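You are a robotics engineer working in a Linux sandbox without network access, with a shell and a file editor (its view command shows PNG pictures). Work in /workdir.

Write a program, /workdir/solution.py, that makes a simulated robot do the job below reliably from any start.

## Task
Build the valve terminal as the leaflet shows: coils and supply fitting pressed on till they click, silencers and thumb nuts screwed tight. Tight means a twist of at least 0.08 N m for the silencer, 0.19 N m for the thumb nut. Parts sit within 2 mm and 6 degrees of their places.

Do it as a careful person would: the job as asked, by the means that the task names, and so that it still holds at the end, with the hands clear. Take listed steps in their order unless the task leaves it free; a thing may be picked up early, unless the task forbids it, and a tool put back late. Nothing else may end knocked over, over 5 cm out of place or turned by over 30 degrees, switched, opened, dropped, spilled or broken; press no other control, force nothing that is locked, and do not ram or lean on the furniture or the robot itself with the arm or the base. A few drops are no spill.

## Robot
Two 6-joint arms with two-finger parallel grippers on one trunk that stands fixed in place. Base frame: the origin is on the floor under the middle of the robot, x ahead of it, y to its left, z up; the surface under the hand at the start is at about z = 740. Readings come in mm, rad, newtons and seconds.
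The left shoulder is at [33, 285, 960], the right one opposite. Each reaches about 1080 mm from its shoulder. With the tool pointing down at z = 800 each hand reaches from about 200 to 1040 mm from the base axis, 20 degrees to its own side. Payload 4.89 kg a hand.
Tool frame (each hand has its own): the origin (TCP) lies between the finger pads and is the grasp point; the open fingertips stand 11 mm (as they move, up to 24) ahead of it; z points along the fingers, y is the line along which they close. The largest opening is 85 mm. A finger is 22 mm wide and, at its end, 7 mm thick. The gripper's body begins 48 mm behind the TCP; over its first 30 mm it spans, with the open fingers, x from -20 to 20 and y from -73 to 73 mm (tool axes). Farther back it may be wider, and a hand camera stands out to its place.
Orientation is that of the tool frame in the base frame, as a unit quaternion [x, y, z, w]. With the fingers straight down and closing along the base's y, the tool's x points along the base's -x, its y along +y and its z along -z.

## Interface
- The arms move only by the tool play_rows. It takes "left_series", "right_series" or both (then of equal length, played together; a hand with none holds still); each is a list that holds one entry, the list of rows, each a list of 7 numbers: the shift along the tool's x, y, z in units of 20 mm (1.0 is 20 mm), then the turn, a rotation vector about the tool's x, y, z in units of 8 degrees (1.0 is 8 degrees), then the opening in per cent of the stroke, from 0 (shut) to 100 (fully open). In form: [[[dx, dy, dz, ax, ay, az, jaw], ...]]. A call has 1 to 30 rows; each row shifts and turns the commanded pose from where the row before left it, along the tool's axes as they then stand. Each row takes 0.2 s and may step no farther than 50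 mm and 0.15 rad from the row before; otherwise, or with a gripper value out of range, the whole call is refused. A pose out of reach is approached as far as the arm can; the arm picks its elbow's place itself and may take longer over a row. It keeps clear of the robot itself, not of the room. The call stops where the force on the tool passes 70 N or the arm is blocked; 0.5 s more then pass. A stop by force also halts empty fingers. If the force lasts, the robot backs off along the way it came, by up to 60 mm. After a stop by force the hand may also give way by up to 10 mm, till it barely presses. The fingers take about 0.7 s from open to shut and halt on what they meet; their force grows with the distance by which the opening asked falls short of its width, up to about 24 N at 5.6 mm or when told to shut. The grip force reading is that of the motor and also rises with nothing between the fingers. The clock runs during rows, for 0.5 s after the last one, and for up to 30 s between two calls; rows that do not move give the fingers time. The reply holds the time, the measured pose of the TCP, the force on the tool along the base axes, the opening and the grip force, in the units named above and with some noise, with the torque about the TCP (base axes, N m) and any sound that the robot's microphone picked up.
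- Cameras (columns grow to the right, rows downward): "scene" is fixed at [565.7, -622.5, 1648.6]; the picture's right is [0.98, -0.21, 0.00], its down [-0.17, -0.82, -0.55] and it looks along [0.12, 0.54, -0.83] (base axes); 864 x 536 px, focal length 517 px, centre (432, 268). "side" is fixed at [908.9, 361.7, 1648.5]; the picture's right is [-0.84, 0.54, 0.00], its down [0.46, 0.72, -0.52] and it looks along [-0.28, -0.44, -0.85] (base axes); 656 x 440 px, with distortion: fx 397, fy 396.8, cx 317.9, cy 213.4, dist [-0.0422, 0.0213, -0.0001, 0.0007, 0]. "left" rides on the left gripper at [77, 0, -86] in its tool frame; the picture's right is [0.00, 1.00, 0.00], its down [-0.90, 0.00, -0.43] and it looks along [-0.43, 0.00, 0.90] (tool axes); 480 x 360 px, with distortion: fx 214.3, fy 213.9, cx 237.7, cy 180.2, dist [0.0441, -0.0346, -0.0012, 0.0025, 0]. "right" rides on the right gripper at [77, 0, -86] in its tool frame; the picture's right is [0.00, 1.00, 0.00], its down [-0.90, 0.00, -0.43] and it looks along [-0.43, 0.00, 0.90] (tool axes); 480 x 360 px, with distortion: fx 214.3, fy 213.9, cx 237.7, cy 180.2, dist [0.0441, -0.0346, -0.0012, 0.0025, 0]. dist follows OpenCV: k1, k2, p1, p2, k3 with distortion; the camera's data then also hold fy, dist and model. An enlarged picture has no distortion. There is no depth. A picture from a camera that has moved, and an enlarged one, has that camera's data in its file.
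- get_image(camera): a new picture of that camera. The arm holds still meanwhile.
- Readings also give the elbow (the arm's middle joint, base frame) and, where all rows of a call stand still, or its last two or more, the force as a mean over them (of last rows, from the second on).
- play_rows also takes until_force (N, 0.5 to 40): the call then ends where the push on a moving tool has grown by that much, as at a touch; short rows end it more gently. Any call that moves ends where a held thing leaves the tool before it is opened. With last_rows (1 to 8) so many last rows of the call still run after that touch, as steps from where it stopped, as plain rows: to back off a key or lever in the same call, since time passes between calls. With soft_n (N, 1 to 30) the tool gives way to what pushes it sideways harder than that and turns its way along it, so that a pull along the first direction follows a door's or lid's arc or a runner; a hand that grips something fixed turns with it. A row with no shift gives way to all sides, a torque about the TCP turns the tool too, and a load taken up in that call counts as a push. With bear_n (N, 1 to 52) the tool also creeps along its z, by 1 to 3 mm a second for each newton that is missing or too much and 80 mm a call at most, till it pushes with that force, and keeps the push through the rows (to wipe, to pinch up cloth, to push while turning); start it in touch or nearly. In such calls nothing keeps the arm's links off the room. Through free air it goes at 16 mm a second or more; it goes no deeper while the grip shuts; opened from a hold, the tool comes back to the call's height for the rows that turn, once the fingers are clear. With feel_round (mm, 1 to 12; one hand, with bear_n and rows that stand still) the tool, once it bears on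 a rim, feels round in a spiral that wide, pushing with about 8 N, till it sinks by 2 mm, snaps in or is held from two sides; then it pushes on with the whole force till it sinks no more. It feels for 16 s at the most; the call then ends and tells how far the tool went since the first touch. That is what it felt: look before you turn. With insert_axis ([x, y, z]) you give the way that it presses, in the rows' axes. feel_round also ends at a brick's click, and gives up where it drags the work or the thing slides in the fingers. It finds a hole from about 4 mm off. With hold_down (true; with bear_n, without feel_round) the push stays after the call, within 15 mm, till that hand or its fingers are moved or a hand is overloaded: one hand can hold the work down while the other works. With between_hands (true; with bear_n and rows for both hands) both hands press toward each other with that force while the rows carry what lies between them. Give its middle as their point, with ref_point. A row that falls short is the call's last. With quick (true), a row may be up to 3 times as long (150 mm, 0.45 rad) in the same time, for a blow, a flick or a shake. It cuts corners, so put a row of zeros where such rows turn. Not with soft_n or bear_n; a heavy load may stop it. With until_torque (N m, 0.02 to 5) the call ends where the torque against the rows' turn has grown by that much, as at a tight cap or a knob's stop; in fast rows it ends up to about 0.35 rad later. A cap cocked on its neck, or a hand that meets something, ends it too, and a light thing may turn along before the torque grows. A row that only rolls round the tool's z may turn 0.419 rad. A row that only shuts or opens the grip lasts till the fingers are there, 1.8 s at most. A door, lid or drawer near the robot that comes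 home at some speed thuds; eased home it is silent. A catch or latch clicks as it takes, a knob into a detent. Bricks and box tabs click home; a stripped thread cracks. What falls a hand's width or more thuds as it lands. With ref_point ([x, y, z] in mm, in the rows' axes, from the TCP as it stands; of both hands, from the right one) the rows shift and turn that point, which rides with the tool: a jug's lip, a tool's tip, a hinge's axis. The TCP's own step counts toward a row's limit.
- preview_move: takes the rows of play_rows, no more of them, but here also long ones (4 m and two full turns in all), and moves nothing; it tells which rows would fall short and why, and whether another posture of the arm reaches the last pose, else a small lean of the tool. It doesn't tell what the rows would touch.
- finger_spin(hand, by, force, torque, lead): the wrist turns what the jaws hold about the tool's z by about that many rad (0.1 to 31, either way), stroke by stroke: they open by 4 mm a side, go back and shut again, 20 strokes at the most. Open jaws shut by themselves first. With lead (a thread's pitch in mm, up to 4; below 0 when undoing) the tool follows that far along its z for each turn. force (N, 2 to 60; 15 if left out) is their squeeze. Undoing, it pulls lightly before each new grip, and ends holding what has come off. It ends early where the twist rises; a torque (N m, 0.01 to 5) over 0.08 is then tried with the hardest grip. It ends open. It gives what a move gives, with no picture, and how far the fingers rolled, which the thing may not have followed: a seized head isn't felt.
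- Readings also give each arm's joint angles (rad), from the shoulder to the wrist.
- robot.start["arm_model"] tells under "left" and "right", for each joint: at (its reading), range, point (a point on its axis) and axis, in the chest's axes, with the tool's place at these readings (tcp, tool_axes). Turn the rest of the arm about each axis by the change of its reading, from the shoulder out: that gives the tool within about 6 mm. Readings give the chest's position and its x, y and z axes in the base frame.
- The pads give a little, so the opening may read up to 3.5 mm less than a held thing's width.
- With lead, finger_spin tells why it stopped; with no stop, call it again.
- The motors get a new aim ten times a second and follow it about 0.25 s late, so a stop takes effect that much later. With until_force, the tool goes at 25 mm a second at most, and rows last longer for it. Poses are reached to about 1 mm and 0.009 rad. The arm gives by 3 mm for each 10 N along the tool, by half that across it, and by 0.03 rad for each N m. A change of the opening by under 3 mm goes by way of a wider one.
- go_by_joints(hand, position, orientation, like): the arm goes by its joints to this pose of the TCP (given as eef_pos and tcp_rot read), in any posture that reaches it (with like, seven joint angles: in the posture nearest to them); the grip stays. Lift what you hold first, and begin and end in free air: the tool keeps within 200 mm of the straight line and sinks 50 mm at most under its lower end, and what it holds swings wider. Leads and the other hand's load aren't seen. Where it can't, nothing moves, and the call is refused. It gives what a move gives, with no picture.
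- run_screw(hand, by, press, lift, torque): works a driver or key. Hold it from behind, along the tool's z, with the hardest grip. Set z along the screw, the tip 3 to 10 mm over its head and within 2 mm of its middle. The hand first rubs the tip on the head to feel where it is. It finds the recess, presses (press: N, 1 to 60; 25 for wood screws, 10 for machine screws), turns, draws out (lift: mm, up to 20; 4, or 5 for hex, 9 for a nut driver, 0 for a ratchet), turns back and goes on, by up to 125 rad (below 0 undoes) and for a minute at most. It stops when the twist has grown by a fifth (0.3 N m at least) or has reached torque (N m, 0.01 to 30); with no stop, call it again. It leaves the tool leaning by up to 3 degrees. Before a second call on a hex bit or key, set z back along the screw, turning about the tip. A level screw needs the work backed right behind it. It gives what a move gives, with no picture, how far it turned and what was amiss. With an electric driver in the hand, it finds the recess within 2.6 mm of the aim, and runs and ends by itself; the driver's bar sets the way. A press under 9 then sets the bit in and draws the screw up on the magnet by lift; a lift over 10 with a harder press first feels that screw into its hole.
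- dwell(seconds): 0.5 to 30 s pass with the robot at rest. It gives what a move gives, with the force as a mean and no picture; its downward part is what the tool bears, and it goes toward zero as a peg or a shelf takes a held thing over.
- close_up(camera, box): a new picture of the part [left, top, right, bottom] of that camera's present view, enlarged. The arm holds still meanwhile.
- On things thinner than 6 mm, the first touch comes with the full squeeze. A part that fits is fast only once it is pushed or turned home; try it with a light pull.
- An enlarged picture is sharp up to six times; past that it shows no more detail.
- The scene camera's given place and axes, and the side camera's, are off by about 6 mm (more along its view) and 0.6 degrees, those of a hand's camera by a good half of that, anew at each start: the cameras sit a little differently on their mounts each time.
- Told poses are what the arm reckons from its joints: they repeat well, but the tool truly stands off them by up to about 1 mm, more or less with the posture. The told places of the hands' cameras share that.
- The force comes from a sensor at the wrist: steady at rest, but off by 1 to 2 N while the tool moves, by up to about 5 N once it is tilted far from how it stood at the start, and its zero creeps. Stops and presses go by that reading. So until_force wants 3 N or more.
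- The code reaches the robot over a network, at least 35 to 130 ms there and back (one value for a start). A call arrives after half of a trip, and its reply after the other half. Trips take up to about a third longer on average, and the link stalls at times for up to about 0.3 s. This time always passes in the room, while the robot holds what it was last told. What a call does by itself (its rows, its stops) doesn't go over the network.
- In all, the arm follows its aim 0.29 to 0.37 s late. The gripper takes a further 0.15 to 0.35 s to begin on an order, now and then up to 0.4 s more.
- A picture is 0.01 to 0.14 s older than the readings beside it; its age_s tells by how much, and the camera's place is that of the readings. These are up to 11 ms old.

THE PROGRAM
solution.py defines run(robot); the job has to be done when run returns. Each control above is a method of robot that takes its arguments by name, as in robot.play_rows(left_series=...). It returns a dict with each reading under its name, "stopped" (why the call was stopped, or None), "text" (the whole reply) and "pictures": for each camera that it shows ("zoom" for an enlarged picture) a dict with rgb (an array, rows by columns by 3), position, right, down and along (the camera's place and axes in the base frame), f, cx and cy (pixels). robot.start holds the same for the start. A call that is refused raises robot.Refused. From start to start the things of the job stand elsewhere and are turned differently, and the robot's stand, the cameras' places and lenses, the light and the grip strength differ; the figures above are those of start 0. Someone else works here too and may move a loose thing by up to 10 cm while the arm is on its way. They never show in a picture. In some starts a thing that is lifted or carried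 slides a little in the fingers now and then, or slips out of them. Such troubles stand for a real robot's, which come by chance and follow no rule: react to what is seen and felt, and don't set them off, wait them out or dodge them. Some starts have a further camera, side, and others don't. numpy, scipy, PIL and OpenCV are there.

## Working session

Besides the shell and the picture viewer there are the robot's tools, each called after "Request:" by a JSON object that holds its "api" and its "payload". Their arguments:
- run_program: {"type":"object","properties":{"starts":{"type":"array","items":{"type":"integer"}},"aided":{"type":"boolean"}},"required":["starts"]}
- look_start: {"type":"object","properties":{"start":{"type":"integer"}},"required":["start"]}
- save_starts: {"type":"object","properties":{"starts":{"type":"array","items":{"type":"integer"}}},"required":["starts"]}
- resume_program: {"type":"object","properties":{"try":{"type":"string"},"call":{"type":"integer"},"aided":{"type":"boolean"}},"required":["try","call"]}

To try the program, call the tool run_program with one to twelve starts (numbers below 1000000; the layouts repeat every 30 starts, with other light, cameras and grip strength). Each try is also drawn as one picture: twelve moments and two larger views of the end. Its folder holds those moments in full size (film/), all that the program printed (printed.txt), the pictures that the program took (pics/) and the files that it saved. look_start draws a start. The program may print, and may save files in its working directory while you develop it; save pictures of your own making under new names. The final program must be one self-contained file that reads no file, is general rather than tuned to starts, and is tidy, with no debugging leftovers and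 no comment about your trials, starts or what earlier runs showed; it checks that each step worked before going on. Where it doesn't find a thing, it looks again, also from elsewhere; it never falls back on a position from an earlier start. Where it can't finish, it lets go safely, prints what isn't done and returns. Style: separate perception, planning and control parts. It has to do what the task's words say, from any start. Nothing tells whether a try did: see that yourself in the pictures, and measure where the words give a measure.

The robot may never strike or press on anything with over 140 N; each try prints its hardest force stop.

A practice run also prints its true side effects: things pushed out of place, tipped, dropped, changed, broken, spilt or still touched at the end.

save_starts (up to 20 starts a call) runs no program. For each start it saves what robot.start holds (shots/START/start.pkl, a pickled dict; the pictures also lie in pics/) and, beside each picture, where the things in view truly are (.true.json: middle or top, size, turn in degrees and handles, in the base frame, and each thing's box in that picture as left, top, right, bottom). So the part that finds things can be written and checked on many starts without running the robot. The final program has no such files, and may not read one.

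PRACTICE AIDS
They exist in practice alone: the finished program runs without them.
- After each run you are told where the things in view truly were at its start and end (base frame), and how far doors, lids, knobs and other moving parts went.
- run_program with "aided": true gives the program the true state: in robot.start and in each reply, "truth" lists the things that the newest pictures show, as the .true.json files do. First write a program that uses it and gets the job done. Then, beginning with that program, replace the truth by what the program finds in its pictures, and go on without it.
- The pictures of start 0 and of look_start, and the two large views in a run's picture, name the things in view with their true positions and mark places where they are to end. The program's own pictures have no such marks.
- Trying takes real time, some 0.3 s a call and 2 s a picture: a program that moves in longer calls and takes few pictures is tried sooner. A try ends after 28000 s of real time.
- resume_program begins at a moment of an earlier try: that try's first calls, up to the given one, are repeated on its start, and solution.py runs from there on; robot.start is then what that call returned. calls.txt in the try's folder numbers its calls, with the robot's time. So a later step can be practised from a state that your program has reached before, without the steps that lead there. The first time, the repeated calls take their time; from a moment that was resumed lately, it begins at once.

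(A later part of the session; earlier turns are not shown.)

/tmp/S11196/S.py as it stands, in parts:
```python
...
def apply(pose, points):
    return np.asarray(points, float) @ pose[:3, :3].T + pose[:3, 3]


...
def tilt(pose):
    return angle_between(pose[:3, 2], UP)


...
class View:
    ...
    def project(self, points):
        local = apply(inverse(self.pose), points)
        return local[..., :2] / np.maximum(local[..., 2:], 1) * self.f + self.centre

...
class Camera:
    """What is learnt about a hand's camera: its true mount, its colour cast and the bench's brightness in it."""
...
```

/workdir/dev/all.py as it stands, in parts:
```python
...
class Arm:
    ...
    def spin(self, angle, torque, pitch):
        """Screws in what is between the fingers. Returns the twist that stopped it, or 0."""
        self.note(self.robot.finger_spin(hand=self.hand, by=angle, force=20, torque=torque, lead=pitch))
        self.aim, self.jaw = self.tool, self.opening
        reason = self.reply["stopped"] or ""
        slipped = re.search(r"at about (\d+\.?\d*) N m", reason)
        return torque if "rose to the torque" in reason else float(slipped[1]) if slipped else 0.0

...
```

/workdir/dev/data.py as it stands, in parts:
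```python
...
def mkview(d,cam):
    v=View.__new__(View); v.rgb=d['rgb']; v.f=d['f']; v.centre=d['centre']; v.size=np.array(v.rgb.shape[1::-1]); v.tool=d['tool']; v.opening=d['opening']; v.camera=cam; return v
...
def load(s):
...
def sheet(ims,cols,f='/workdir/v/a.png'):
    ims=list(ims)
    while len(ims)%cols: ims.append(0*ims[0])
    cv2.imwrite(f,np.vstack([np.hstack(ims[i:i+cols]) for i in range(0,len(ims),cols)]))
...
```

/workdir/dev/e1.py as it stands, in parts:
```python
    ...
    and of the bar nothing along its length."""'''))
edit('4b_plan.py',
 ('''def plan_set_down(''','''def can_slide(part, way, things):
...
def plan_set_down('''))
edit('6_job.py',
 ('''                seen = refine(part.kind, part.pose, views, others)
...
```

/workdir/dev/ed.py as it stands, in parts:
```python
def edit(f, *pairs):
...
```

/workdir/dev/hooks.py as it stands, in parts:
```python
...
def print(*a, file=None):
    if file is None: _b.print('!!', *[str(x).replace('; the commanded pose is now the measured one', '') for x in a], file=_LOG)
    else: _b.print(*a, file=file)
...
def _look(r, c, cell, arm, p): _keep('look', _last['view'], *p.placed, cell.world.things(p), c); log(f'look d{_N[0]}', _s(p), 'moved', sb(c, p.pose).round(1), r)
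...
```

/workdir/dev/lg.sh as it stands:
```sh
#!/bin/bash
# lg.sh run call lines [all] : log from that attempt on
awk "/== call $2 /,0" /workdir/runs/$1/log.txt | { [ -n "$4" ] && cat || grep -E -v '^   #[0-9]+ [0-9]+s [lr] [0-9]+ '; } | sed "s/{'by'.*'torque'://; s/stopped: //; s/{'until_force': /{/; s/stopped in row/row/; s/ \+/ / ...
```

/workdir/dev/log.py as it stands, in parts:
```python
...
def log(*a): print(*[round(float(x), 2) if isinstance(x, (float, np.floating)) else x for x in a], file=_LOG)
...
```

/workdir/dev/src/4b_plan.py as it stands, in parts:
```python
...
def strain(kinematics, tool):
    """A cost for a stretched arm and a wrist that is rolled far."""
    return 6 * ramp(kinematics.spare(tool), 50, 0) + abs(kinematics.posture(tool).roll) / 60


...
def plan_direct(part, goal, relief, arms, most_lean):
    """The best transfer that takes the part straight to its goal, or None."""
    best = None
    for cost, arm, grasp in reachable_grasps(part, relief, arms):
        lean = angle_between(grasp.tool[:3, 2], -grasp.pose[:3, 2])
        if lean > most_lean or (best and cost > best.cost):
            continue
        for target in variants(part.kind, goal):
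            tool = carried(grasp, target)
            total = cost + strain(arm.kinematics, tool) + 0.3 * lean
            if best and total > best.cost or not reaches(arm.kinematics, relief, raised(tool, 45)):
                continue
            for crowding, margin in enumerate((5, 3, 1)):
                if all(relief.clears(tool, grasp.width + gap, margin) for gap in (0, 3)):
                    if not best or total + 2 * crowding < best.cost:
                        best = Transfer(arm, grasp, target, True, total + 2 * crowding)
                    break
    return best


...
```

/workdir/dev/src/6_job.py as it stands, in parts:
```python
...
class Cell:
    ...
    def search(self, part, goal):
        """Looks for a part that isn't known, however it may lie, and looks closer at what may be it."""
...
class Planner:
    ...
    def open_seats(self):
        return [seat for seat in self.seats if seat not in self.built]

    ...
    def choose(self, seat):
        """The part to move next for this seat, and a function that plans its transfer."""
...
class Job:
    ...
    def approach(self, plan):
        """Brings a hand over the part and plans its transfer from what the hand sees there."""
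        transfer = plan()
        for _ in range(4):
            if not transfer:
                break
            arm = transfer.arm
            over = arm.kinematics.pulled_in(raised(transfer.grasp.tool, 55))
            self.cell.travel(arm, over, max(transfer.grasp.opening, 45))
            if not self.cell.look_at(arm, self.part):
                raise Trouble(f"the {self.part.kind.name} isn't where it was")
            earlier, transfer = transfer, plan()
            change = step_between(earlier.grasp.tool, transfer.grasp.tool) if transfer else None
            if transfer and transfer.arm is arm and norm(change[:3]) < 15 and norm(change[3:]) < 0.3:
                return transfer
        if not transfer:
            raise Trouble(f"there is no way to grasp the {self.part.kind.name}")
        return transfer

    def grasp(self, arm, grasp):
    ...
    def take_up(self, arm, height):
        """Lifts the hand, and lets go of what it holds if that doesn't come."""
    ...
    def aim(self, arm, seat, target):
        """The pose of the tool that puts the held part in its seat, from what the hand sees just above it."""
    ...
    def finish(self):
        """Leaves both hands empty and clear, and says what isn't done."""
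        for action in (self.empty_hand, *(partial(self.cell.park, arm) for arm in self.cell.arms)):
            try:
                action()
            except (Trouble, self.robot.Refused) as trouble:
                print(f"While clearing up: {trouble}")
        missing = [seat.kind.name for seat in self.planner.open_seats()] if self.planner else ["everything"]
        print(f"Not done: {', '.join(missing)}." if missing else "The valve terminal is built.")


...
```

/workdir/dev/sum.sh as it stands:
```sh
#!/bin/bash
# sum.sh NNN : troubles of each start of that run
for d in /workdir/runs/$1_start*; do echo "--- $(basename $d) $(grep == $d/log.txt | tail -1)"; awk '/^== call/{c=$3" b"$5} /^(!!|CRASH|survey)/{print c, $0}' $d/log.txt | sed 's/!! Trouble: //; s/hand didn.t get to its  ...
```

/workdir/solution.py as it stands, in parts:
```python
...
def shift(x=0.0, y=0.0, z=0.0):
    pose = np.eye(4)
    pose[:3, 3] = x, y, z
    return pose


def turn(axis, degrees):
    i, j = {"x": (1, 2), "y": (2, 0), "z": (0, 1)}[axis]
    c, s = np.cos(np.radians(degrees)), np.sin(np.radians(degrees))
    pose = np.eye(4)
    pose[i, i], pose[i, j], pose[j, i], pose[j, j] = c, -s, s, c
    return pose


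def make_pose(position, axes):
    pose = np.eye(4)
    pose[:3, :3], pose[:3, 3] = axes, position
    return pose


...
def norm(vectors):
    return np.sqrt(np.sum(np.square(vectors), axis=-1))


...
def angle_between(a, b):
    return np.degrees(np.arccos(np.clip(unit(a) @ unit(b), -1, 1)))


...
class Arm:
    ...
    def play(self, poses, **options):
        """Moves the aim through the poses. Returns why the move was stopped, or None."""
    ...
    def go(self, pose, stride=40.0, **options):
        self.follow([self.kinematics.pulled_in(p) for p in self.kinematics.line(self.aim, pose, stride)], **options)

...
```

Request:
{"api": "run_program", "payload": {"starts": [111,112,114,116,117,118,138,109,110,113,119,120]}}

```text
start 111: the program ran to its end; ended at 1410 s after 461 calls; force stops 0; side effects: none; picture: runs/024_start111/film.png
truly, at the start (base frame, mm): seal plate middle [596.0, 370.0, 744.0], turned -98.0 degrees; blue valve middle [752.0, -55.0, 760.0], turned 179.0 degrees; seal plate middle [672.0, 219.0, 742.0], turned -87.0 degrees; red valve middle [694.0, 342.0, 760.0], turned 163.0 degrees; seal plate middle [543.0, 283.0, 753.0], turned -91.0 degrees; gold valve middle [787.0, 85.0, 760.0], turned -33.0 degrees; seal plate middle [599.0, 150.0, 742.0], turned -56.0 degrees; blue valve middle [769.0, 242.0, 760.0], turned -26.0 degrees; clamp bar middle [525.0, -21.0, 754.0], turned -81.0 degrees; solenoid coil middle [751.0, -346.0, 754.0], turned 82.0 degrees; solenoid coil middle [611.0, -237.0, 754.0], turned 113.0 degrees; solenoid coil middle [591.0, -101.0, 754.0], turned -152.0 degrees; solenoid coil middle [917.0, -270.0, 754.0], turned -72.0 degrees; silencer middle [669.0, -209.0, 761.0], turned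 19.0 degrees; thumb nut middle [689.0, -282.0, 747.0], turned 119.0 degrees; silencer middle [749.0, -249.0, 761.0], turned 112.0 degrees
truly, at the end (base frame, mm): seal plate middle [672.0, -62.0, 766.0], turned -90.0 degrees; blue valve middle [686.0, 52.0, 789.0], turned -89.0 degrees; seal plate middle [672.0, 14.0, 766.0], turned -90.0 degrees; red valve middle [687.0, 14.0, 789.0], turned -90.0 degrees; seal plate middle [672.0, -24.0, 766.0], turned -90.0 degrees; gold valve middle [686.0, -24.0, 789.0], turned -89.0 degrees; seal plate middle [672.0, 52.0, 766.0], turned -90.0 degrees; blue valve middle [686.0, -62.0, 789.0], turned -90.0 degrees; clamp bar middle [670.0, -5.0, 802.0], turned -90.0 degrees; solenoid coil middle [718.0, -23.0, 797.0], turned -89.0 degrees; solenoid coil middle [718.0, -62.0, 797.0], turned -90.0 degrees; solenoid coil middle [718.0, 53.0, 797.0], turned -89.0 degrees; solenoid coil middle [719.0, 14.0, 797.0], turned -90.0 degrees; silencer middle [700.0, 132.0, 785.0], turned -7.0 degrees; thumb nut middle [670.0, -105.0, 812.0], turned 86.0 degrees; silencer middle [700.0, -142.0, 785.0], turned 108.0 degrees

start 112: the program ran to its end; ended at 1416 s after 490 calls; force stops 0; side effects: none; picture: runs/024_start112/film.png
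truly, at the start (base frame, mm): seal plate middle [621.0, 302.0, 752.0], turned -95.0 degrees; blue valve middle [702.0, 190.0, 760.0], turned 35.0 degrees; seal plate middle [578.0, 263.0, 752.0], turned -90.0 degrees; red valve middle [761.0, 341.0, 760.0], turned -178.0 degrees; seal plate middle [637.0, 96.0, 742.0], turned -66.0 degrees; gold valve middle [532.0, 41.0, 760.0], turned -164.0 degrees; seal plate middle [599.0, 172.0, 753.0], turned -94.0 degrees; blue valve middle [786.0, 210.0, 760.0], turned 168.0 degrees; clamp bar middle [643.0, -97.0, 743.0], turned -93.0 degrees; solenoid coil middle [687.0, -399.0, 754.0], turned -13.0 degrees; solenoid coil middle [869.0, -41.0, 754.0], turned 149.0 degrees; solenoid coil middle [675.0, -308.0, 754.0], turned -71.0 degrees; solenoid coil middle [772.0, -327.0, 754.0], turned -20.0 degrees; silencer middle [667.0, -236.0, 761.0], turned 70.0 degrees; thumb nut middle [839.0, -285.0, 747.0], turned -95.0 degrees; silencer middle [828.0, -198.0, 761.0], turned -165.0 degrees
truly, at the end (base frame, mm): seal plate middle [722.0, -74.0, 766.0], turned -90.0 degrees; blue valve middle [737.0, 2.0, 789.0], turned -90.0 degrees; seal plate middle [722.0, -112.0, 766.0], turned 90.0 degrees; red valve middle [736.0, -37.0, 789.0], turned -90.0 degrees; seal plate middle [722.0, -36.0, 766.0], turned -90.0 degrees; gold valve middle [736.0, -74.0, 789.0], turned -89.0 degrees; seal plate middle [722.0, 2.0, 766.0], turned -90.0 degrees; blue valve middle [736.0, -112.0, 789.0], turned -91.0 degrees; clamp bar middle [720.0, -55.0, 802.0], turned 90.0 degrees; solenoid coil middle [768.0, -73.0, 797.0], turned -89.0 degrees; solenoid coil middle [768.0, -113.0, 797.0], turned -90.0 degrees; solenoid coil middle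 [769.0, 2.0, 797.0], turned -90.0 degrees; solenoid coil middle [768.0, -37.0, 797.0], turned -91.0 degrees; silencer middle [750.0, 82.0, 785.0], turned 34.0 degrees; thumb nut middle [720.0, 45.0, 812.0], turned -169.0 degrees; silencer middle [750.0, -192.0, 785.0], turned -160.0 degrees

start 114: the program ran to its end; ended at 1408 s after 465 calls; force stops 0; side effects: none; picture: runs/024_start114/film.png
truly, at the start (base frame, mm): seal plate middle [601.0, 299.0, 753.0], turned -92.0 degrees; blue valve middle [570.0, 370.0, 760.0], turned -54.0 degrees; seal plate middle [601.0, 240.0, 753.0], turned -90.0 degrees; red valve middle [828.0, 330.0, 760.0], turned 36.0 degrees; seal plate middle [694.0, 130.0, 742.0], turned -59.0 degrees; gold valve middle [743.0, 191.0, 760.0], turned 87.0 degrees; seal plate middle [596.0, 186.0, 753.0], turned -96.0 degrees; blue valve middle [856.0, 5.0, 760.0], turned 5.0 degrees; clamp bar middle [583.0, -55.0, 754.0], turned -90.0 degrees; solenoid coil middle [635.0, -129.0, 754.0], turned 70.0 degrees; solenoid coil middle [652.0, -303.0, 754.0], turned -130.0 degrees; solenoid coil middle [660.0, 14.0, 754.0], turned -158.0 degrees; solenoid coil middle [827.0, -160.0, 754.0], turned 94.0 degrees; silencer middle [529.0, 18.0, 761.0], turned 138.0 degrees; thumb nut middle [809.0, -78.0, 747.0], turned 138.0 degrees; silencer middle [522.0, -400.0, 761.0], turned 67.0 degrees
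truly, at the end (base frame, mm): seal plate middle [722.0, -112.0, 766.0], turned 91.0 degrees; blue valve middle [737.0, 2.0, 789.0], turned -90.0 degrees; seal plate middle [722.0, -36.0, 766.0], turned -90.0 degrees; red valve middle [737.0, -37.0, 789.0], turned -90.0 degrees; seal plate middle [722.0, -74.0, 766.0], turned -90.0 degrees; gold valve middle [737.0, -74.0, 789.0], turned -90.0 degrees; seal plate middle [722.0, 2.0, 766.0], turned -90.0 degrees; blue valve middle [736.0, -112.0, 789.0], turned -90.0 degrees; clamp bar middle [720.0, -55.0, 802.0], turned -90.0 degrees; solenoid coil middle [769.0, 2.0, 797.0], turned -90.0 degrees; solenoid coil middle [769.0, -37.0, 797.0], turned -90.0 degrees; solenoid coil middle [768.0, -112.0, 797.0], turned -89.0 degrees; solenoid coil middle [769.0, -74.0, 797.0], turned -90.0 degrees; silencer middle [750.0, 82.0, 785.0], turned 113.0 degrees; thumb nut middle [720.0, -155.0, 812.0], turned -40.0 degrees; silencer middle [750.0, -192.0, 785.0], turned 65.0 degrees

start 116: the program ran to its end; ended at 1520 s after 509 calls; force stops 0; side effects: none; picture: runs/024_start116/film.png
truly, at the start (base frame, mm): seal plate middle [696.0, 397.0, 753.0], turned -94.0 degrees; blue valve middle [956.0, 192.0, 760.0], turned 163.0 degrees; seal plate middle [647.0, 332.0, 742.0], turned -88.0 degrees; red valve middle [1004.0, 304.0, 760.0], turned -60.0 degrees; seal plate middle [698.0, 295.0, 753.0], turned -90.0 degrees; gold valve middle [822.0, 296.0, 760.0], turned 95.0 degrees; seal plate middle [699.0, 210.0, 742.0], turned -83.0 degrees; blue valve middle [800.0, 397.0, 760.0], turned -83.0 degrees; clamp bar middle [680.0, 59.0, 754.0], turned -91.0 degrees; solenoid coil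 middle [913.0, -327.0, 754.0], turned -169.0 degrees; solenoid coil middle [746.0, -66.0, 754.0], turned -149.0 degrees; solenoid coil middle [851.0, -200.0, 754.0], turned -56.0 degrees; solenoid coil middle [814.0, -308.0, 754.0], turned 69.0 degrees; silencer middle [724.0, -123.0, 761.0], turned -111.0 degrees; thumb nut middle [747.0, 69.0, 747.0], turned -119.0 degrees; silencer middle [732.0, -269.0, 761.0], turned 148.0 degrees
truly, at the end (base frame, mm): seal plate middle [822.0, 26.0, 766.0], turned -90.0 degrees; blue valve middle [836.0, -13.0, 789.0], turned -90.0 degrees; seal plate middle [822.0, -12.0, 766.0], turned -90.0 degrees; red valve middle [837.0, 64.0, 789.0], turned -91.0 degrees; seal plate middle [822.0, 102.0, 766.0], turned 90.0 degrees; gold valve middle [836.0, 26.0, 789.0], turned -90.0 degrees; seal plate middle [822.0, 64.0, 766.0], turned -90.0 degrees; blue valve middle [837.0, 102.0, 789.0], turned -89.0 degrees; clamp bar middle [819.0, 44.0, 802.0], turned -90.0 degrees; solenoid coil middle [868.0, -13.0, 797.0], turned -90.0 degrees; solenoid coil middle [869.0, 102.0, 797.0], turned -89.0 degrees; solenoid coil middle [869.0, 64.0, 797.0], turned -89.0 degrees; solenoid coil middle [868.0, 26.0, 797.0], turned -90.0 degrees; silencer middle [850.0, 182.0, 785.0], turned -84.0 degrees; thumb nut middle [820.0, 145.0, 812.0], turned -142.0 degrees; silencer middle [850.0, -92.0, 785.0], turned 154.0 degrees

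start 117: the program ran to its end; ended at 1505 s after 490 calls; force stops 0; side effects: none; picture: runs/024_start117/film.png
truly, at the start (base frame, mm): seal plate middle [751.0, 355.0, 742.0], turned -115.0 degrees; blue valve middle [939.0, 308.0, 760.0], turned -162.0 degrees; seal plate middle [693.0, 289.0, 753.0], turned -83.0 degrees; red valve middle [986.0, 65.0, 760.0], turned 168.0 degrees; seal plate middle [649.0, 241.0, 744.0], turned -102.0 degrees; gold valve middle [996.0, 369.0, 760.0], turned -3.0 degrees; seal plate middle [677.0, 147.0, 742.0], turned -108.0 degrees; blue valve middle [823.0, 241.0, 760.0], turned -37.0 degrees; clamp bar middle [714.0, -18.0, 750.0], turned -72.0 degrees; solenoid coil middle [739.0, -196.0, 754.0], turned -94.0 degrees; solenoid coil middle [824.0, -242.0, 754.0], turned -81.0 degrees; solenoid coil middle [779.0, -312.0, 754.0], turned 114.0 degrees; solenoid coil middle [908.0, 12.0, 754.0], turned -158.0 degrees; silencer middle [781.0, -382.0, 761.0], turned 89.0 degrees; thumb nut middle [720.0, -313.0, 747.0], turned -174.0 degrees; silencer middle [909.0, -121.0, 761.0], turned 11.0 degrees
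truly, at the end (base frame, mm): seal plate middle [822.0, -24.0, 766.0], turned -90.0 degrees; blue valve middle [837.0, -62.0, 789.0], turned -90.0 degrees; seal plate middle [822.0, 52.0, 766.0], turned -90.0 degrees; red valve middle [837.0, 14.0, 789.0], turned -90.0 degrees; seal plate middle [822.0, -62.0, 766.0], turned -90.0 degrees; gold valve middle [836.0, -24.0, 789.0], turned -90.0 degrees; seal plate middle [822.0, 14.0, 766.0], turned -90.0 degrees; blue valve middle [836.0, 52.0, 789.0], turned -89.0 degrees; clamp bar middle [820.0, -4.0, 802.0], turned -90.0 degrees; solenoid coil middle [869.0, 14.0, 797.0], turned -90.0 degrees; solenoid coil middle [868.0, -24.0, 797.0], turned -90.0 degrees; solenoid coil middle [869.0, -62.0, 797.0], turned -90.0 degrees; solenoid coil middle [868.0, 53.0, 797.0], turned -89.0 degrees; silencer middle [850.0, 132.0, 785.0], turned 80.0 degrees; thumb nut middle [820.0, -105.0, 812.0], turned -172.0 degrees; silencer middle [850.0, -142.0, 785.0], turned 16.0 degrees

start 118: the program ran to its end; ended at 1525 s after 503 calls; force stops 0; side effects: none; picture: runs/024_start118/film.png
truly, at the start (base frame, mm): seal plate middle [789.0, 429.0, 742.0], turned -90.0 degrees; blue valve middle [725.0, 100.0, 760.0], turned 174.0 degrees; seal plate middle [698.0, 412.0, 753.0], turned -108.0 degrees; red valve middle [930.0, 298.0, 760.0], turned -168.0 degrees; seal plate middle [750.0, 339.0, 742.0], turned -89.0 degrees; gold valve middle [841.0, 330.0, 760.0], turned -143.0 degrees; seal plate middle [690.0, 251.0, 742.0], turned -100.0 degrees; blue valve middle [908.0, 469.0, 760.0], turned -79.0 degrees; clamp bar middle [685.0, 84.0, 754.0], turned -91.0 degrees; solenoid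 coil middle [750.0, -157.0, 754.0], turned 28.0 degrees; solenoid coil middle [775.0, -98.0, 754.0], turned -179.0 degrees; solenoid coil middle [729.0, -44.0, 754.0], turned 148.0 degrees; solenoid coil middle [768.0, 82.0, 754.0], turned -172.0 degrees; silencer middle [630.0, 18.0, 761.0], turned -79.0 degrees; thumb nut middle [837.0, -172.0, 747.0], turned -153.0 degrees; silencer middle [910.0, -51.0, 761.0], turned 150.0 degrees
truly, at the end (base frame, mm): seal plate middle [822.0, 114.0, 766.0], turned -90.0 degrees; blue valve middle [836.0, 152.0, 789.0], turned -89.0 degrees; seal plate middle [822.0, 152.0, 766.0], turned 90.0 degrees; red valve middle [836.0, 114.0, 789.0], turned -90.0 degrees; seal plate middle [822.0, 38.0, 766.0], turned -90.0 degrees; gold valve middle [837.0, 76.0, 789.0], turned -90.0 degrees; seal plate middle [822.0, 75.0, 766.0], turned -90.0 degrees; blue valve middle [836.0, 38.0, 789.0], turned -90.0 degrees; clamp bar middle [820.0, 94.0, 802.0], turned -90.0 degrees; solenoid coil middle [869.0, 76.0, 797.0], turned -90.0 degrees; solenoid coil middle [868.0, 153.0, 797.0], turned -89.0 degrees; solenoid coil middle [868.0, 114.0, 797.0], turned -90.0 degrees; solenoid coil middle [868.0, 38.0, 797.0], turned -90.0 degrees; silencer middle [850.0, 232.0, 785.0], turned -79.0 degrees; thumb nut middle [820.0, 195.0, 812.0], turned -176.0 degrees; silencer middle [850.0, -42.0, 785.0], turned 172.0 degrees

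start 138: the program ran to its end; ended at 1999 s after 687 calls; force stops 0; side effects: none; picture: runs/024_start138/film.png
truly, at the start (base frame, mm): seal plate middle [535.0, 378.0, 742.0], turned -86.0 degrees; blue valve middle [478.0, 83.0, 760.0], turned -156.0 degrees; seal plate middle [554.0, 310.0, 753.0], turned -85.0 degrees; red valve middle [654.0, 207.0, 760.0], turned 116.0 degrees; seal plate middle [526.0, 261.0, 752.0], turned -85.0 degrees; gold valve middle [817.0, 323.0, 760.0], turned 95.0 degrees; seal plate middle [570.0, 113.0, 742.0], turned -114.0 degrees; blue valve middle [656.0, 324.0, 760.0], turned -91.0 degrees; clamp bar middle [572.0, -81.0, 748.0], turned -73.0 degrees; solenoid coil middle [611.0, -258.0, 754.0], turned 158.0 degrees; solenoid coil middle [796.0, -309.0, 754.0], turned -84.0 degrees; solenoid coil middle [493.0, -99.0, 754.0], turned 175.0 degrees; solenoid coil middle [680.0, -270.0, 754.0], turned 31.0 degrees; silencer middle [646.0, -175.0, 748.0], turned -91.0 degrees; thumb nut middle [677.0, -328.0, 747.0], turned 35.0 degrees; silencer middle [746.0, -115.0, 761.0], turned -76.0 degrees
truly, at the end (base frame, mm): seal plate middle [672.0, 52.0, 766.0], turned -90.0 degrees; blue valve middle [686.0, -62.0, 789.0], turned -90.0 degrees; seal plate middle [672.0, 14.0, 766.0], turned -90.0 degrees; red valve middle [687.0, 14.0, 789.0], turned -90.0 degrees; seal plate middle [672.0, -62.0, 766.0], turned -90.0 degrees; gold valve middle [687.0, -24.0, 789.0], turned -89.0 degrees; seal plate middle [672.0, -24.0, 766.0], turned 90.0 degrees; blue valve middle [687.0, 52.0, 789.0], turned -90.0 degrees; clamp bar middle [670.0, -5.0, 802.0], turned 90.0 degrees; solenoid coil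 middle [719.0, 52.0, 797.0], turned -90.0 degrees; solenoid coil middle [718.0, -62.0, 797.0], turned -89.0 degrees; solenoid coil middle [719.0, -23.0, 797.0], turned -88.0 degrees; solenoid coil middle [719.0, 14.0, 797.0], turned -90.0 degrees; silencer middle [700.0, -142.0, 785.0], turned -55.0 degrees; thumb nut middle [670.0, -105.0, 812.0], turned -82.0 degrees; silencer middle [700.0, 132.0, 785.0], turned -77.0 degrees

start 109: the program ran to its end; ended at 1501 s after 517 calls; force stops 0; side effects: none; picture: runs/024_start109/film.png
truly, at the start (base frame, mm): seal plate middle [670.0, 422.0, 748.0], turned -81.0 degrees; blue valve middle [742.0, 119.0, 760.0], turned -157.0 degrees; seal plate middle [793.0, 349.0, 742.0], turned -87.0 degrees; red valve middle [800.0, 419.0, 760.0], turned -64.0 degrees; seal plate middle [672.0, 319.0, 751.0], turned -85.0 degrees; gold valve middle [874.0, 230.0, 760.0], turned -109.0 degrees; seal plate middle [695.0, 245.0, 753.0], turned -80.0 degrees; blue valve middle [964.0, 352.0, 760.0], turned -125.0 degrees; clamp bar middle [679.0, 30.0, 754.0], turned -92.0 degrees; solenoid coil middle [726.0, -327.0, 754.0], turned -16.0 degrees; solenoid coil middle [855.0, -309.0, 754.0], turned 175.0 degrees; solenoid coil middle [633.0, -80.0, 754.0], turned 119.0 degrees; solenoid coil middle [1031.0, -289.0, 754.0], turned 66.0 degrees; silencer middle [731.0, -82.0, 761.0], turned -116.0 degrees; thumb nut middle [875.0, -167.0, 747.0], turned -18.0 degrees; silencer middle [940.0, -219.0, 761.0], turned -63.0 degrees
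truly, at the end (base frame, mm): seal plate middle [822.0, -13.0, 766.0], turned 90.0 degrees; blue valve middle [836.0, 102.0, 789.0], turned -89.0 degrees; seal plate middle [822.0, 64.0, 766.0], turned -90.0 degrees; red valve middle [837.0, 64.0, 789.0], turned -90.0 degrees; seal plate middle [822.0, 26.0, 766.0], turned -90.0 degrees; gold valve middle [837.0, 26.0, 789.0], turned -89.0 degrees; seal plate middle [822.0, 102.0, 766.0], turned -90.0 degrees; blue valve middle [837.0, -12.0, 789.0], turned -90.0 degrees; clamp bar middle [819.0, 44.0, 802.0], turned -90.0 degrees; solenoid coil middle [869.0, 64.0, 797.0], turned -90.0 degrees; solenoid coil middle [869.0, 26.0, 797.0], turned -89.0 degrees; solenoid coil middle [868.0, 103.0, 797.0], turned -89.0 degrees; solenoid coil middle [869.0, -12.0, 797.0], turned -90.0 degrees; silencer middle [850.0, 182.0, 785.0], turned -109.0 degrees; thumb nut middle [820.0, 145.0, 812.0], turned -18.0 degrees; silencer middle [850.0, -92.0, 785.0], turned -36.0 degrees

start 110: the program ran to its end; ended at 1449 s after 490 calls; force stops 0; side effects: none; picture: runs/024_start110/film.png
truly, at the start (base frame, mm): seal plate middle [598.0, 345.0, 753.0], turned -90.0 degrees; blue valve middle [829.0, 89.0, 760.0], turned 161.0 degrees; seal plate middle [598.0, 295.0, 753.0], turned -90.0 degrees; red valve middle [521.0, 286.0, 760.0], turned 178.0 degrees; seal plate middle [598.0, 245.0, 753.0], turned -90.0 degrees; gold valve middle [559.0, 421.0, 760.0], turned 67.0 degrees; seal plate middle [598.0, 195.0, 753.0], turned -90.0 degrees; blue valve middle [760.0, 353.0, 760.0], turned 4.0 degrees; clamp bar middle [583.0, -5.0, 754.0], turned -90.0 degrees; solenoid coil middle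 [665.0, -268.0, 754.0], turned -63.0 degrees; solenoid coil middle [650.0, -94.0, 754.0], turned -3.0 degrees; solenoid coil middle [851.0, -8.0, 754.0], turned 40.0 degrees; solenoid coil middle [533.0, -273.0, 754.0], turned -145.0 degrees; silencer middle [832.0, -178.0, 761.0], turned 169.0 degrees; thumb nut middle [705.0, -359.0, 747.0], turned 134.0 degrees; silencer middle [864.0, -313.0, 761.0], turned 106.0 degrees
truly, at the end (base frame, mm): seal plate middle [722.0, 52.0, 766.0], turned 90.0 degrees; blue valve middle [737.0, 52.0, 789.0], turned -89.0 degrees; seal plate middle [722.0, -63.0, 766.0], turned -90.0 degrees; red valve middle [737.0, 14.0, 789.0], turned -89.0 degrees; seal plate middle [722.0, -25.0, 766.0], turned -90.0 degrees; gold valve middle [736.0, -24.0, 789.0], turned -90.0 degrees; seal plate middle [722.0, 14.0, 766.0], turned -90.0 degrees; blue valve middle [736.0, -62.0, 789.0], turned -90.0 degrees; clamp bar middle [719.0, -4.0, 802.0], turned -90.0 degrees; solenoid coil middle [769.0, 53.0, 797.0], turned -89.0 degrees; solenoid coil middle [769.0, 15.0, 797.0], turned -89.0 degrees; solenoid coil middle [768.0, -62.0, 797.0], turned -90.0 degrees; solenoid coil middle [768.0, -24.0, 797.0], turned -90.0 degrees; silencer middle [750.0, 132.0, 785.0], turned 135.0 degrees; thumb nut middle [720.0, -105.0, 812.0], turned 92.0 degrees; silencer middle [750.0, -142.0, 785.0], turned 111.0 degrees

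start 113: the program ran to its end; ended at 1641 s after 548 calls; force stops 0; side effects: none; picture: runs/024_start113/film.png
truly, at the start (base frame, mm): seal plate middle [832.0, 460.0, 742.0], turned -101.0 degrees; blue valve middle [640.0, 405.0, 760.0], turned -4.0 degrees; seal plate middle [793.0, 378.0, 742.0], turned -128.0 degrees; red valve middle [924.0, 256.0, 760.0], turned 152.0 degrees; seal plate middle [707.0, 237.0, 742.0], turned -97.0 degrees; gold valve middle [625.0, 225.0, 760.0], turned 161.0 degrees; seal plate middle [690.0, 302.0, 753.0], turned -88.0 degrees; blue valve middle [939.0, 56.0, 760.0], turned 7.0 degrees; clamp bar middle [748.0, 18.0, 743.0], turned -85.0 degrees; solenoid coil middle [1061.0, -159.0, 754.0], turned 151.0 degrees; solenoid coil middle [888.0, -26.0, 754.0], turned 76.0 degrees; solenoid coil middle [650.0, -142.0, 754.0], turned -15.0 degrees; solenoid coil middle [777.0, -181.0, 754.0], turned 22.0 degrees; silencer middle [852.0, -284.0, 761.0], turned 157.0 degrees; thumb nut middle [914.0, -127.0, 747.0], turned 27.0 degrees; silencer middle [726.0, -162.0, 761.0], turned 30.0 degrees
truly, at the end (base frame, mm): seal plate middle [822.0, 38.0, 766.0], turned -90.0 degrees; blue valve middle [837.0, 152.0, 789.0], turned -90.0 degrees; seal plate middle [822.0, 152.0, 766.0], turned 90.0 degrees; red valve middle [837.0, 114.0, 789.0], turned -90.0 degrees; seal plate middle [822.0, 76.0, 766.0], turned -90.0 degrees; gold valve middle [836.0, 76.0, 789.0], turned -89.0 degrees; seal plate middle [822.0, 114.0, 766.0], turned -90.0 degrees; blue valve middle [837.0, 38.0, 789.0], turned -91.0 degrees; clamp bar middle [820.0, 95.0, 802.0], turned -90.0 degrees; solenoid coil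 middle [869.0, 37.0, 797.0], turned -90.0 degrees; solenoid coil middle [869.0, 114.0, 797.0], turned -90.0 degrees; solenoid coil middle [869.0, 152.0, 797.0], turned -90.0 degrees; solenoid coil middle [868.0, 77.0, 797.0], turned -89.0 degrees; silencer middle [850.0, -42.0, 785.0], turned 122.0 degrees; thumb nut middle [820.0, -5.0, 812.0], turned 12.0 degrees; silencer middle [850.0, 232.0, 785.0], turned 34.0 degrees

start 119: the program ran to its end; ended at 1554 s after 542 calls; force stops 0; side effects: none; picture: runs/024_start119/film.png
truly, at the start (base frame, mm): seal plate middle [679.0, 381.0, 742.0], turned -93.0 degrees; blue valve middle [766.0, 231.0, 760.0], turned 4.0 degrees; seal plate middle [677.0, 280.0, 752.0], turned -89.0 degrees; red valve middle [912.0, 152.0, 760.0], turned -19.0 degrees; seal plate middle [732.0, 113.0, 742.0], turned -96.0 degrees; gold valve middle [816.0, 378.0, 760.0], turned 85.0 degrees; seal plate middle [675.0, 226.0, 752.0], turned -97.0 degrees; blue valve middle [933.0, 336.0, 760.0], turned -73.0 degrees; clamp bar middle [646.0, 16.0, 743.0], turned -90.0 degrees; solenoid coil middle [977.0, -299.0, 754.0], turned 6.0 degrees; solenoid coil middle [819.0, -221.0, 754.0], turned -26.0 degrees; solenoid coil middle [718.0, -14.0, 754.0], turned 41.0 degrees; solenoid coil middle [963.0, -237.0, 754.0], turned -78.0 degrees; silencer middle [903.0, -144.0, 761.0], turned 59.0 degrees; thumb nut middle [902.0, 25.0, 747.0], turned 110.0 degrees; silencer middle [745.0, -85.0, 761.0], turned -102.0 degrees
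truly, at the end (base frame, mm): seal plate middle [822.0, -62.0, 766.0], turned 90.0 degrees; blue valve middle [836.0, -62.0, 789.0], turned -90.0 degrees; seal plate middle [822.0, -25.0, 766.0], turned 90.0 degrees; red valve middle [836.0, 14.0, 789.0], turned -90.0 degrees; seal plate middle [822.0, 51.0, 766.0], turned 90.0 degrees; gold valve middle [836.0, -24.0, 789.0], turned -89.0 degrees; seal plate middle [822.0, 14.0, 766.0], turned -90.0 degrees; blue valve middle [837.0, 52.0, 789.0], turned -90.0 degrees; clamp bar middle [820.0, -6.0, 802.0], turned -90.0 degrees; solenoid coil middle [868.0, -62.0, 797.0], turned -90.0 degrees; solenoid coil middle [868.0, -23.0, 797.0], turned -89.0 degrees; solenoid coil middle [869.0, 52.0, 797.0], turned -90.0 degrees; solenoid coil middle [868.0, 14.0, 797.0], turned -91.0 degrees; silencer middle [850.0, -142.0, 785.0], turned 84.0 degrees; thumb nut middle [820.0, 95.0, 812.0], turned 82.0 degrees; silencer middle [850.0, 132.0, 785.0], turned -83.0 degrees

start 120: the program ran to its end; ended at 1375 s after 476 calls; force stops 0; side effects: none; picture: runs/024_start120/film.png
truly, at the start (base frame, mm): seal plate middle [706.0, 272.0, 742.0], turned -99.0 degrees; blue valve middle [820.0, -70.0, 760.0], turned -10.0 degrees; seal plate middle [590.0, 195.0, 753.0], turned -86.0 degrees; red valve middle [645.0, -60.0, 760.0], turned 27.0 degrees; seal plate middle [642.0, 145.0, 748.0], turned -92.0 degrees; gold valve middle [744.0, 151.0, 760.0], turned -26.0 degrees; seal plate middle [599.0, 62.0, 742.0], turned -91.0 degrees; blue valve middle [903.0, 213.0, 760.0], turned -118.0 degrees; clamp bar middle [576.0, -86.0, 754.0], turned -87.0 degrees; solenoid coil middle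 [744.0, -366.0, 754.0], turned -59.0 degrees; solenoid coil middle [706.0, -316.0, 754.0], turned 97.0 degrees; solenoid coil middle [815.0, -238.0, 754.0], turned -156.0 degrees; solenoid coil middle [626.0, -169.0, 754.0], turned -150.0 degrees; silencer middle [680.0, -469.0, 761.0], turned 16.0 degrees; thumb nut middle [691.0, -390.0, 747.0], turned 52.0 degrees; silencer middle [536.0, -184.0, 761.0], turned -70.0 degrees
truly, at the end (base frame, mm): seal plate middle [722.0, -162.0, 766.0], turned 90.0 degrees; blue valve middle [736.0, -162.0, 789.0], turned -90.0 degrees; seal plate middle [722.0, -86.0, 766.0], turned -90.0 degrees; red valve middle [737.0, -87.0, 789.0], turned -90.0 degrees; seal plate middle [722.0, -124.0, 766.0], turned -90.0 degrees; gold valve middle [736.0, -124.0, 789.0], turned -90.0 degrees; seal plate middle [722.0, -48.0, 766.0], turned -91.0 degrees; blue valve middle [737.0, -48.0, 789.0], turned -90.0 degrees; clamp bar middle [720.0, -105.0, 802.0], turned -90.0 degrees; solenoid coil middle [769.0, -86.0, 797.0], turned -90.0 degrees; solenoid coil middle [768.0, -162.0, 797.0], turned -89.0 degrees; solenoid coil middle [768.0, -124.0, 797.0], turned -89.0 degrees; solenoid coil middle [769.0, -48.0, 797.0], turned -90.0 degrees; silencer middle [750.0, 32.0, 785.0], turned 48.0 degrees; thumb nut middle [720.0, -205.0, 812.0], turned -1.0 degrees; silencer middle [750.0, -242.0, 785.0], turned -92.0 degrees
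```

```bash
cd /workdir/dev; ./sum.sh 024 20 | grep -v "terminal is built"; cat > tq.py <<'EOF'
import sys,re,glob
# tq.py NNN : clicks and the twists that ended the spins, for each start
for f in sorted(glob.glob(f'/workdir/runs/{sys.argv[1]}_start*/log.txt')):
    o=[];cur=[];s=open(f).read()
    for l in s.splitlines():
        if 'finger_spin' in l:
            m=re.search(r'at about ([\d.]+) N m',l)
            if 'rose to the torque' in l: cur.append('%.3f'%float(re.search(r"'torque': ([\d.]+)",l)[1]))
            elif m: cur.append('s'+m[1])
        if l.startswith('confirm') and cur: o.append('/'.join(cur).replace('0.','.')); cur=[]
    print(f.split('/')[-2][9:],'snaps',s.count('heard: snap'),'built' if 'terminal is built' in s else 'NOT',*o)
EOF
python tq.py 024
```

```text
--- 024_start109 == call 516 built 18 sim 1496s real 1372s cpu 113s
--- 024_start110 == call 489 built 18 sim 1444s real 1252s cpu 91s
310 b12 the right : the held thing left the tool)
345 b13 the coil isn't where it was
441 b17 the right : the held thing left the tool)
--- 024_start111 == call 460 built 18 sim 1405s real 1173s cpu 82s
--- 024_start112 == call 489 built 18 sim 1411s real 1255s cpu 106s
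365 b14 the right : the held thing left the tool)
--- 024_start113 == call 547 built 18 sim 1636s real 1474s cpu 127s
435 b16 the fingers missed the thumb nut
--- 024_start114 == call 464 built 18 sim 1403s real 1236s cpu 99s
--- 024_start116 == call 508 built 18 sim 1515s real 1345s cpu 111s
 survey 17 supply fitting[822.  45. 753.]t0s0.00
391 b14 the coil isn't where it was
--- 024_start117 == call 489 built 18 sim 1499s real 1369s cpu 123s
406 b16 the fingers missed the thumb nut
--- 024_start118 == call 502 built 18 sim 1520s real 1397s cpu 138s
--- 024_start119 == call 541 built 18 sim 1548s real 1390s cpu 110s
150 b4 the fingers met something beside the seal plate
264 b8 the left : the held thing left the tool)
276 b8 the red valve slipped out
276 b8 the left : the held thing left the tool)
--- 024_start120 == call 475 built 18 sim 1370s real 1152s cpu 84s
--- 024_start138 == call 686 built 18 sim 1995s real 1798s cpu 270s
112 b2 the silencer isn't where it was
134 b2 there is no way to grasp the silencer
141 b2 there is no way to grasp the silencer
148 b2 there is no way to grasp the silencer
155 b2 there is no way to grasp the silencer
162 b2 there is no way to grasp the silencer
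240 b3 the right : the held thing left the tool)
411 b11 the right : the held thing left the tool)
425 b11 the right : the held thing left the tool)
438 b11 the right : the held thing left the tool)
572 b15 the fingers missed the clamp bar
109 snaps 5 built .135/.135 .135/.135 .245/.220 .245/.220
110 snaps 5 built .135/.135 .135/.135 .245/.220 .245/.220
111 snaps 5 built .135/.135 .135/.135 .245/.220 .245/.220
112 snaps 5 built .135/.135 .135/.135 .245/.220 .245/.220
113 snaps 5 built .135/.135 .135/.135 .245/.220 .245/.220
114 snaps 5 built .135/.135 .135/.135 .245/.220 .245/.220
116 snaps 5 built .135/.135 .135/.135 .245/.220 .245/.220
117 snaps 5 built .135/.135 .135/.135 .245/.220 .245/.220
118 snaps 5 built .135/.135 .135/.135 .245/.220 .245/.220
119 snaps 5 built .135/.135 .135/.135 .245/.220 .245/.220
120 snaps 5 built .135/.135 .135/.135 .245/.220 .245/.220
138 snaps 5 built .135/.135 .135/.135 .245/.220 .245/.220
```

```bash
cd /workdir/dev; grep finger_spin ../runs/024_start111/log.txt | tail -4 | sed "s/{'by'.*'torque'://; s/ \+/ /g" | cut -c1-200; W=140 ./lg.sh 024_start138 112 44 | grep -v "^==\|^base"; W=140 ./lg.sh 024_start138 411 24 | grep -v "^==\|^base"; W=140 ./lg.sh 024_start116 "5[0-9]" 16 | tail -8
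```

```text
 #445 1275s r finger_spin 0.245, 'lead': 1.0} [ 670.1 -104.4 834.7] F [ 0.9 0.9 -0.6] Tz -0.03 w 37.5 fingers rolled: 15.882 / strokes: 6
 #448 1343s r finger_spin 0.245, 'lead': 1.0} [ 669.8 -104.7 832.7] F [ 1.2 0.5 -0.4] Tz -0.03 w 37.5 fingers rolled: 15.708 / strokes: 6
 #453 1386s r finger_spin 0.245, 'lead': 1.0} [ 669.8 -104.8 834.5] F [ 1.2 0.9 -0.9] Tz -0.03 w 37.5 fingers rolled: 3.997 / strokes: 4 / stopped: the twist at the wrist rose to the torque asked for
 #456 1402s r finger_spin 0.22, 'lead': 1.0} [ 669.1 -104.9 834.8] F [ 1.3 0.5 -0.4] Tz -0.02 w 37.5 fingers rolled: 0.0 / strokes: 2 / stopped: the twist at the wrist rose to the torque asked for
look d12 silencer[ 632. -172. 762.]t11s0.52 moved [0. 0. 0. 0. 0. 0.] False
!! Trouble: the silencer isn't where it was
review d13 [ 632. -172.] 2 1s
stray silencer[ 648. -175. 748.]t80s0.62 3s
look d14 silencer[ 646. -175. 748.]t90s0.56 moved [ -0.9 0.2 4.1 -3.9 -10. 0.6] True
pick silencer right relay to [ 668. -205. 748.] tilt 90 w 0 0 lean 0 cost 0 rough
review d15 [ 646. -205.] 2 1s silencer[ 648. -174. 748.]t94s0.62
look d16 silencer[ 647. -175. 748.]t90s0.49 moved [-0.7 -0.6 -1. -2. 4.1 0.6] True
!! Trouble: there is no way to grasp the silencer
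review d17 [ 647. -186.] 2 1s
look d18 silencer[ 647. -174. 748.]t90s0.49 moved [-0.9 -0.3 -1.9 -2.3 4. 0.3] True
!! Trouble: there is no way to grasp the silencer
review d19 [ 646. -184.] 2 9s GONE clamp bar
look d20 silencer[ 648. -174. 748.]t90s0.50 moved [-0.5 0.1 -1.4 -0.6 3.4 0.2] True
!! Trouble: there is no way to grasp the silencer
review d21 [ 647. -186.] 2 8s clamp bar[571. -80. 748.]t54s0.70
look d22 silencer[ 647. -174. 748.]t90s0.49 moved [-0.7 -0.3 -1.1 2.3 3.8 0.2] True
!! Trouble: there is no way to grasp the silencer
review d23 [ 647. -186.] 2 1s
look d24 silencer[ 647. -174. 748.]t90s0.49 moved [-0.5 -0.2 -1.5 -2.7 3.9 0.7] True
!! Trouble: there is no way to grasp the silencer
review d25 [ 646. -185.] 2 1s
look d26 silencer[ 648. -174. 748.]t90s0.49 moved [ 0.1 0.7 0. 0. -0. 0.9] True
look d27 silencer[ 647. -174. 748.]t90s0.55 moved [-0.1 -0.2 0. 0. -0. -0.1] True
pick silencer right relay to [ 669. -205. 748.] tilt 90 w 0 0 lean 0 cost 0 rough
review d28 [ 648. -204.] 2 1s silencer[ 648. -185. 748.]t93s0.66
look d29 silencer[ 648. -185. 748.]t93s0.71 moved [-0.3 -1.1 -0. -0. -0. -2.2] True
pick silencer right relay to [ 740. -236. 748.] tilt 90 w 43 50.0 lean 10 cost 40 
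hold d30 [ 0.1 -0.5 -0. -0. -0. 0.8] True 0.53
look d31 silencer[ 740. -215. 748.]t90s0.64 moved [ 1.7 0. -0.6 0.1 0. 1.7] True
pick silencer right relay to [ 740. -215. 740.] tilt 0 w 16 30.0 lean 30 cost 14 
hold d32 [ 0.6 0.1 0.1 -0.3 1.4 0. ] True 0.84
look d33 silencer[ 739. -215. 761.]t0s0.70 moved [-0.3 -0.3 -0.3 0. 0.1 48.1] True

look d83 coil[ 796. -309. 754.]t0s0.83 moved [-0.1 0.3 0. -0. 0. -0.8] True
pick coil right final w 20 34.0 lean 0 cost 1 
!! Trouble: the right  (row 8 (right hand): the held thing left the tool)
review d84 [ 785. -258.] 2 1s coil[ 750. -280. 754.]t0s0.86
look d85 coil[ 750. -280. 754.]t0s0.82 moved [-0.2 0. -0. -0. -0. -0.5] True
pick coil right final w 20 34.0 lean 0 cost 1 
!! Trouble: the right  (row 13 (right hand): the held thing left the tool)
review d86 [726. -15.] 2 2s coil[798. -71. 750.]t90s0.89
look d87 coil[ 611. -258. 754.]t0s0.85 moved [-0.2 0.1 0. -0. -0. -0.4] True
pick coil right final w 20 34.0 lean 0 cost 4 
!! Trouble: the right  (row 4 (right hand): the held thing left the tool)
review d88 [ 611. -258.] 2 1s coil[ 602. -257. 754.]t0s0.80
look d89 coil[ 602. -257. 754.]t0s0.82 moved [ 0.1 -0.2 0. 0. 0. 1.1] True
pick coil right final w 20 34.0 lean 0 cost 4 
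hold d90 [-0.2 -0.1 -0.1 0.1 0. -0.1] True 0.86
in coil True [0. 0.7 0.6] calls 3
confirm d93 coil [-0. 0.1 0. -0. -0. -0.3] 0.92

== call 90 built 0 sim 210s real 285s cpu 48s
look d6 supply fitting[925. 339. 753.]t0s0.86 moved [-0. -0.2 -0.6 0. 0.4 37.4] True
pick supply fitting left final w 14 28.0 lean 0 cost 1 
hold d7 [ 0.1 0. 0. 0. -0.4 0. ] True 0.84
base d8 [-0.4 -0.6 -0.4 -0. -0.1 -0.4] 0.84
in supply fitting True [-0.6 -0.2 1. ] calls 3
base d9 [-0. -0.9 -0.1 -0.1 0. -0.3] 0.88
```

```bash
cd /workdir/dev; cat > t.py <<'EOF'
from data import *
ims=[]
for f in sorted(glob.glob('/workdir/runs/024_start11[1368]/d*_look.pkl')):
    d,cam,name,pose,prior,st=pickle.load(open(f,'rb'))
    if name[0]=='seal plate' and tilt(pose)<5:
        v=mkview(d,Camera(*cam)); src=v.project(apply(pose,[(-40,-15,5),(40,-15,5),(40,15,5),(-40,15,5)]))
        H=cv2.getPerspectiveTransform(np.float32(src),np.float32([(0,180),(480,180),(480,0),(0,0)]))
        ims.append(cv2.warpPerspective(np.ascontiguousarray(v.rgb[:,:,::-1]),H,(480,180),flags=cv2.INTER_CUBIC))
sheet(ims[::2][:6],2)
EOF
python t.py
```

```text
(no output)
```

View /workdir/v/a.png

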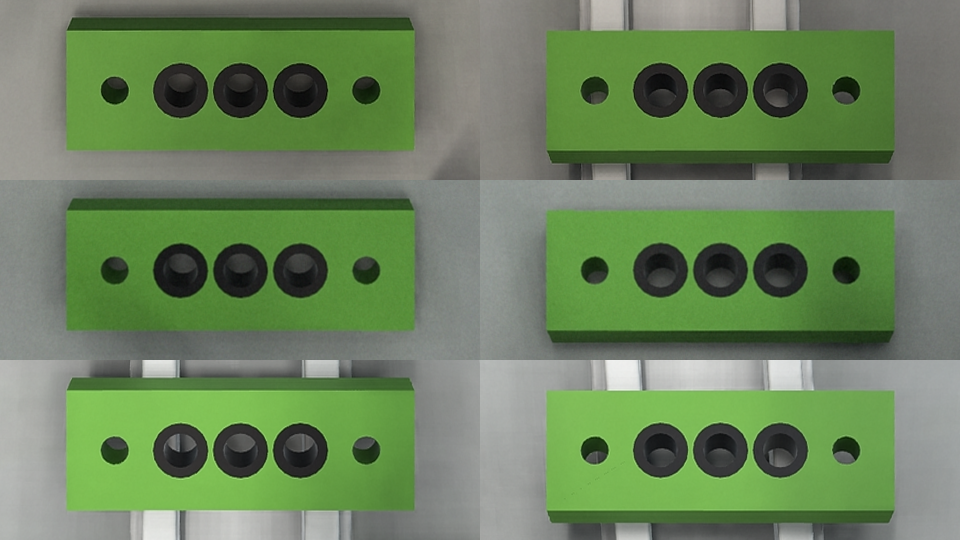

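```bash
cd /workdir/dev; cat > e.py <<'EOF'
from ed import edit
edit('4b_plan.py',
('''            total = cost + strain(arm.kinematics, tool) + 0.3 * lean
''','''            turned_round = angle_between(grasp.pose[:3, 0], target[:3, 0]) > 120
            total = cost + strain(arm.kinematics, tool) + 0.3 * lean + 10 * turned_round
'''))
edit('6_job.py',
('''            arm = transfer.arm
            over''','''            arm, expected = transfer.arm, self.part.middle
            over'''),
('''            earlier, transfer = transfer, plan()
''','''            earlier, transfer = transfer, plan()
            if not (transfer or earlier.final) and norm(self.part.middle - expected) < 3:
                return earlier
'''))
EOF
python e.py; K=$(grep "== call.* built 3 " ../runs/024_start111/log.txt | awk '{print $3}'); echo $K; ./mk.sh 024_start111/state$K.pkl; cat >> ../solution.py <<'EOF'
def experiment(job):
    seat = job.planner.open_seats()[0]; job.part, plan = job.planner.choose(seat)
    arm, grasp, *_ = job.approach(plan); job.grasp(arm, grasp); job.take_up(arm, 100)
    arm.go(shift(600, 200, 1050) @ make_pose((0,0,0), arm.aim[:3,:3]))
    arm.play([shift(600, 200, 1050) @ turn('z', 25) @ turn('x', -85) @ turn('z', -25) @ make_pose((0,0,0), arm.aim[:3,:3])] * 3)
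    p = job.robot.get_image(camera='scene')['pictures']['scene']
    d = (arm.tool @ job.hold)[:3, 3] - p['position']; u = p['cx'] + p['f'] * (d @ p['right']) / (d @ p['along']); v = p['cy'] + p['f'] * (d @ p['down']) / (d @ p['along'])
    z = job.robot.close_up(camera='scene', box=[int(u - 60), int(v - 38), int(u + 60), int(v + 38)])['pictures']['zoom']
    cv2.imwrite('under.png', z['rgb'][:, :, ::-1])
EOF
```

```text
135
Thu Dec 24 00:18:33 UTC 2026
```

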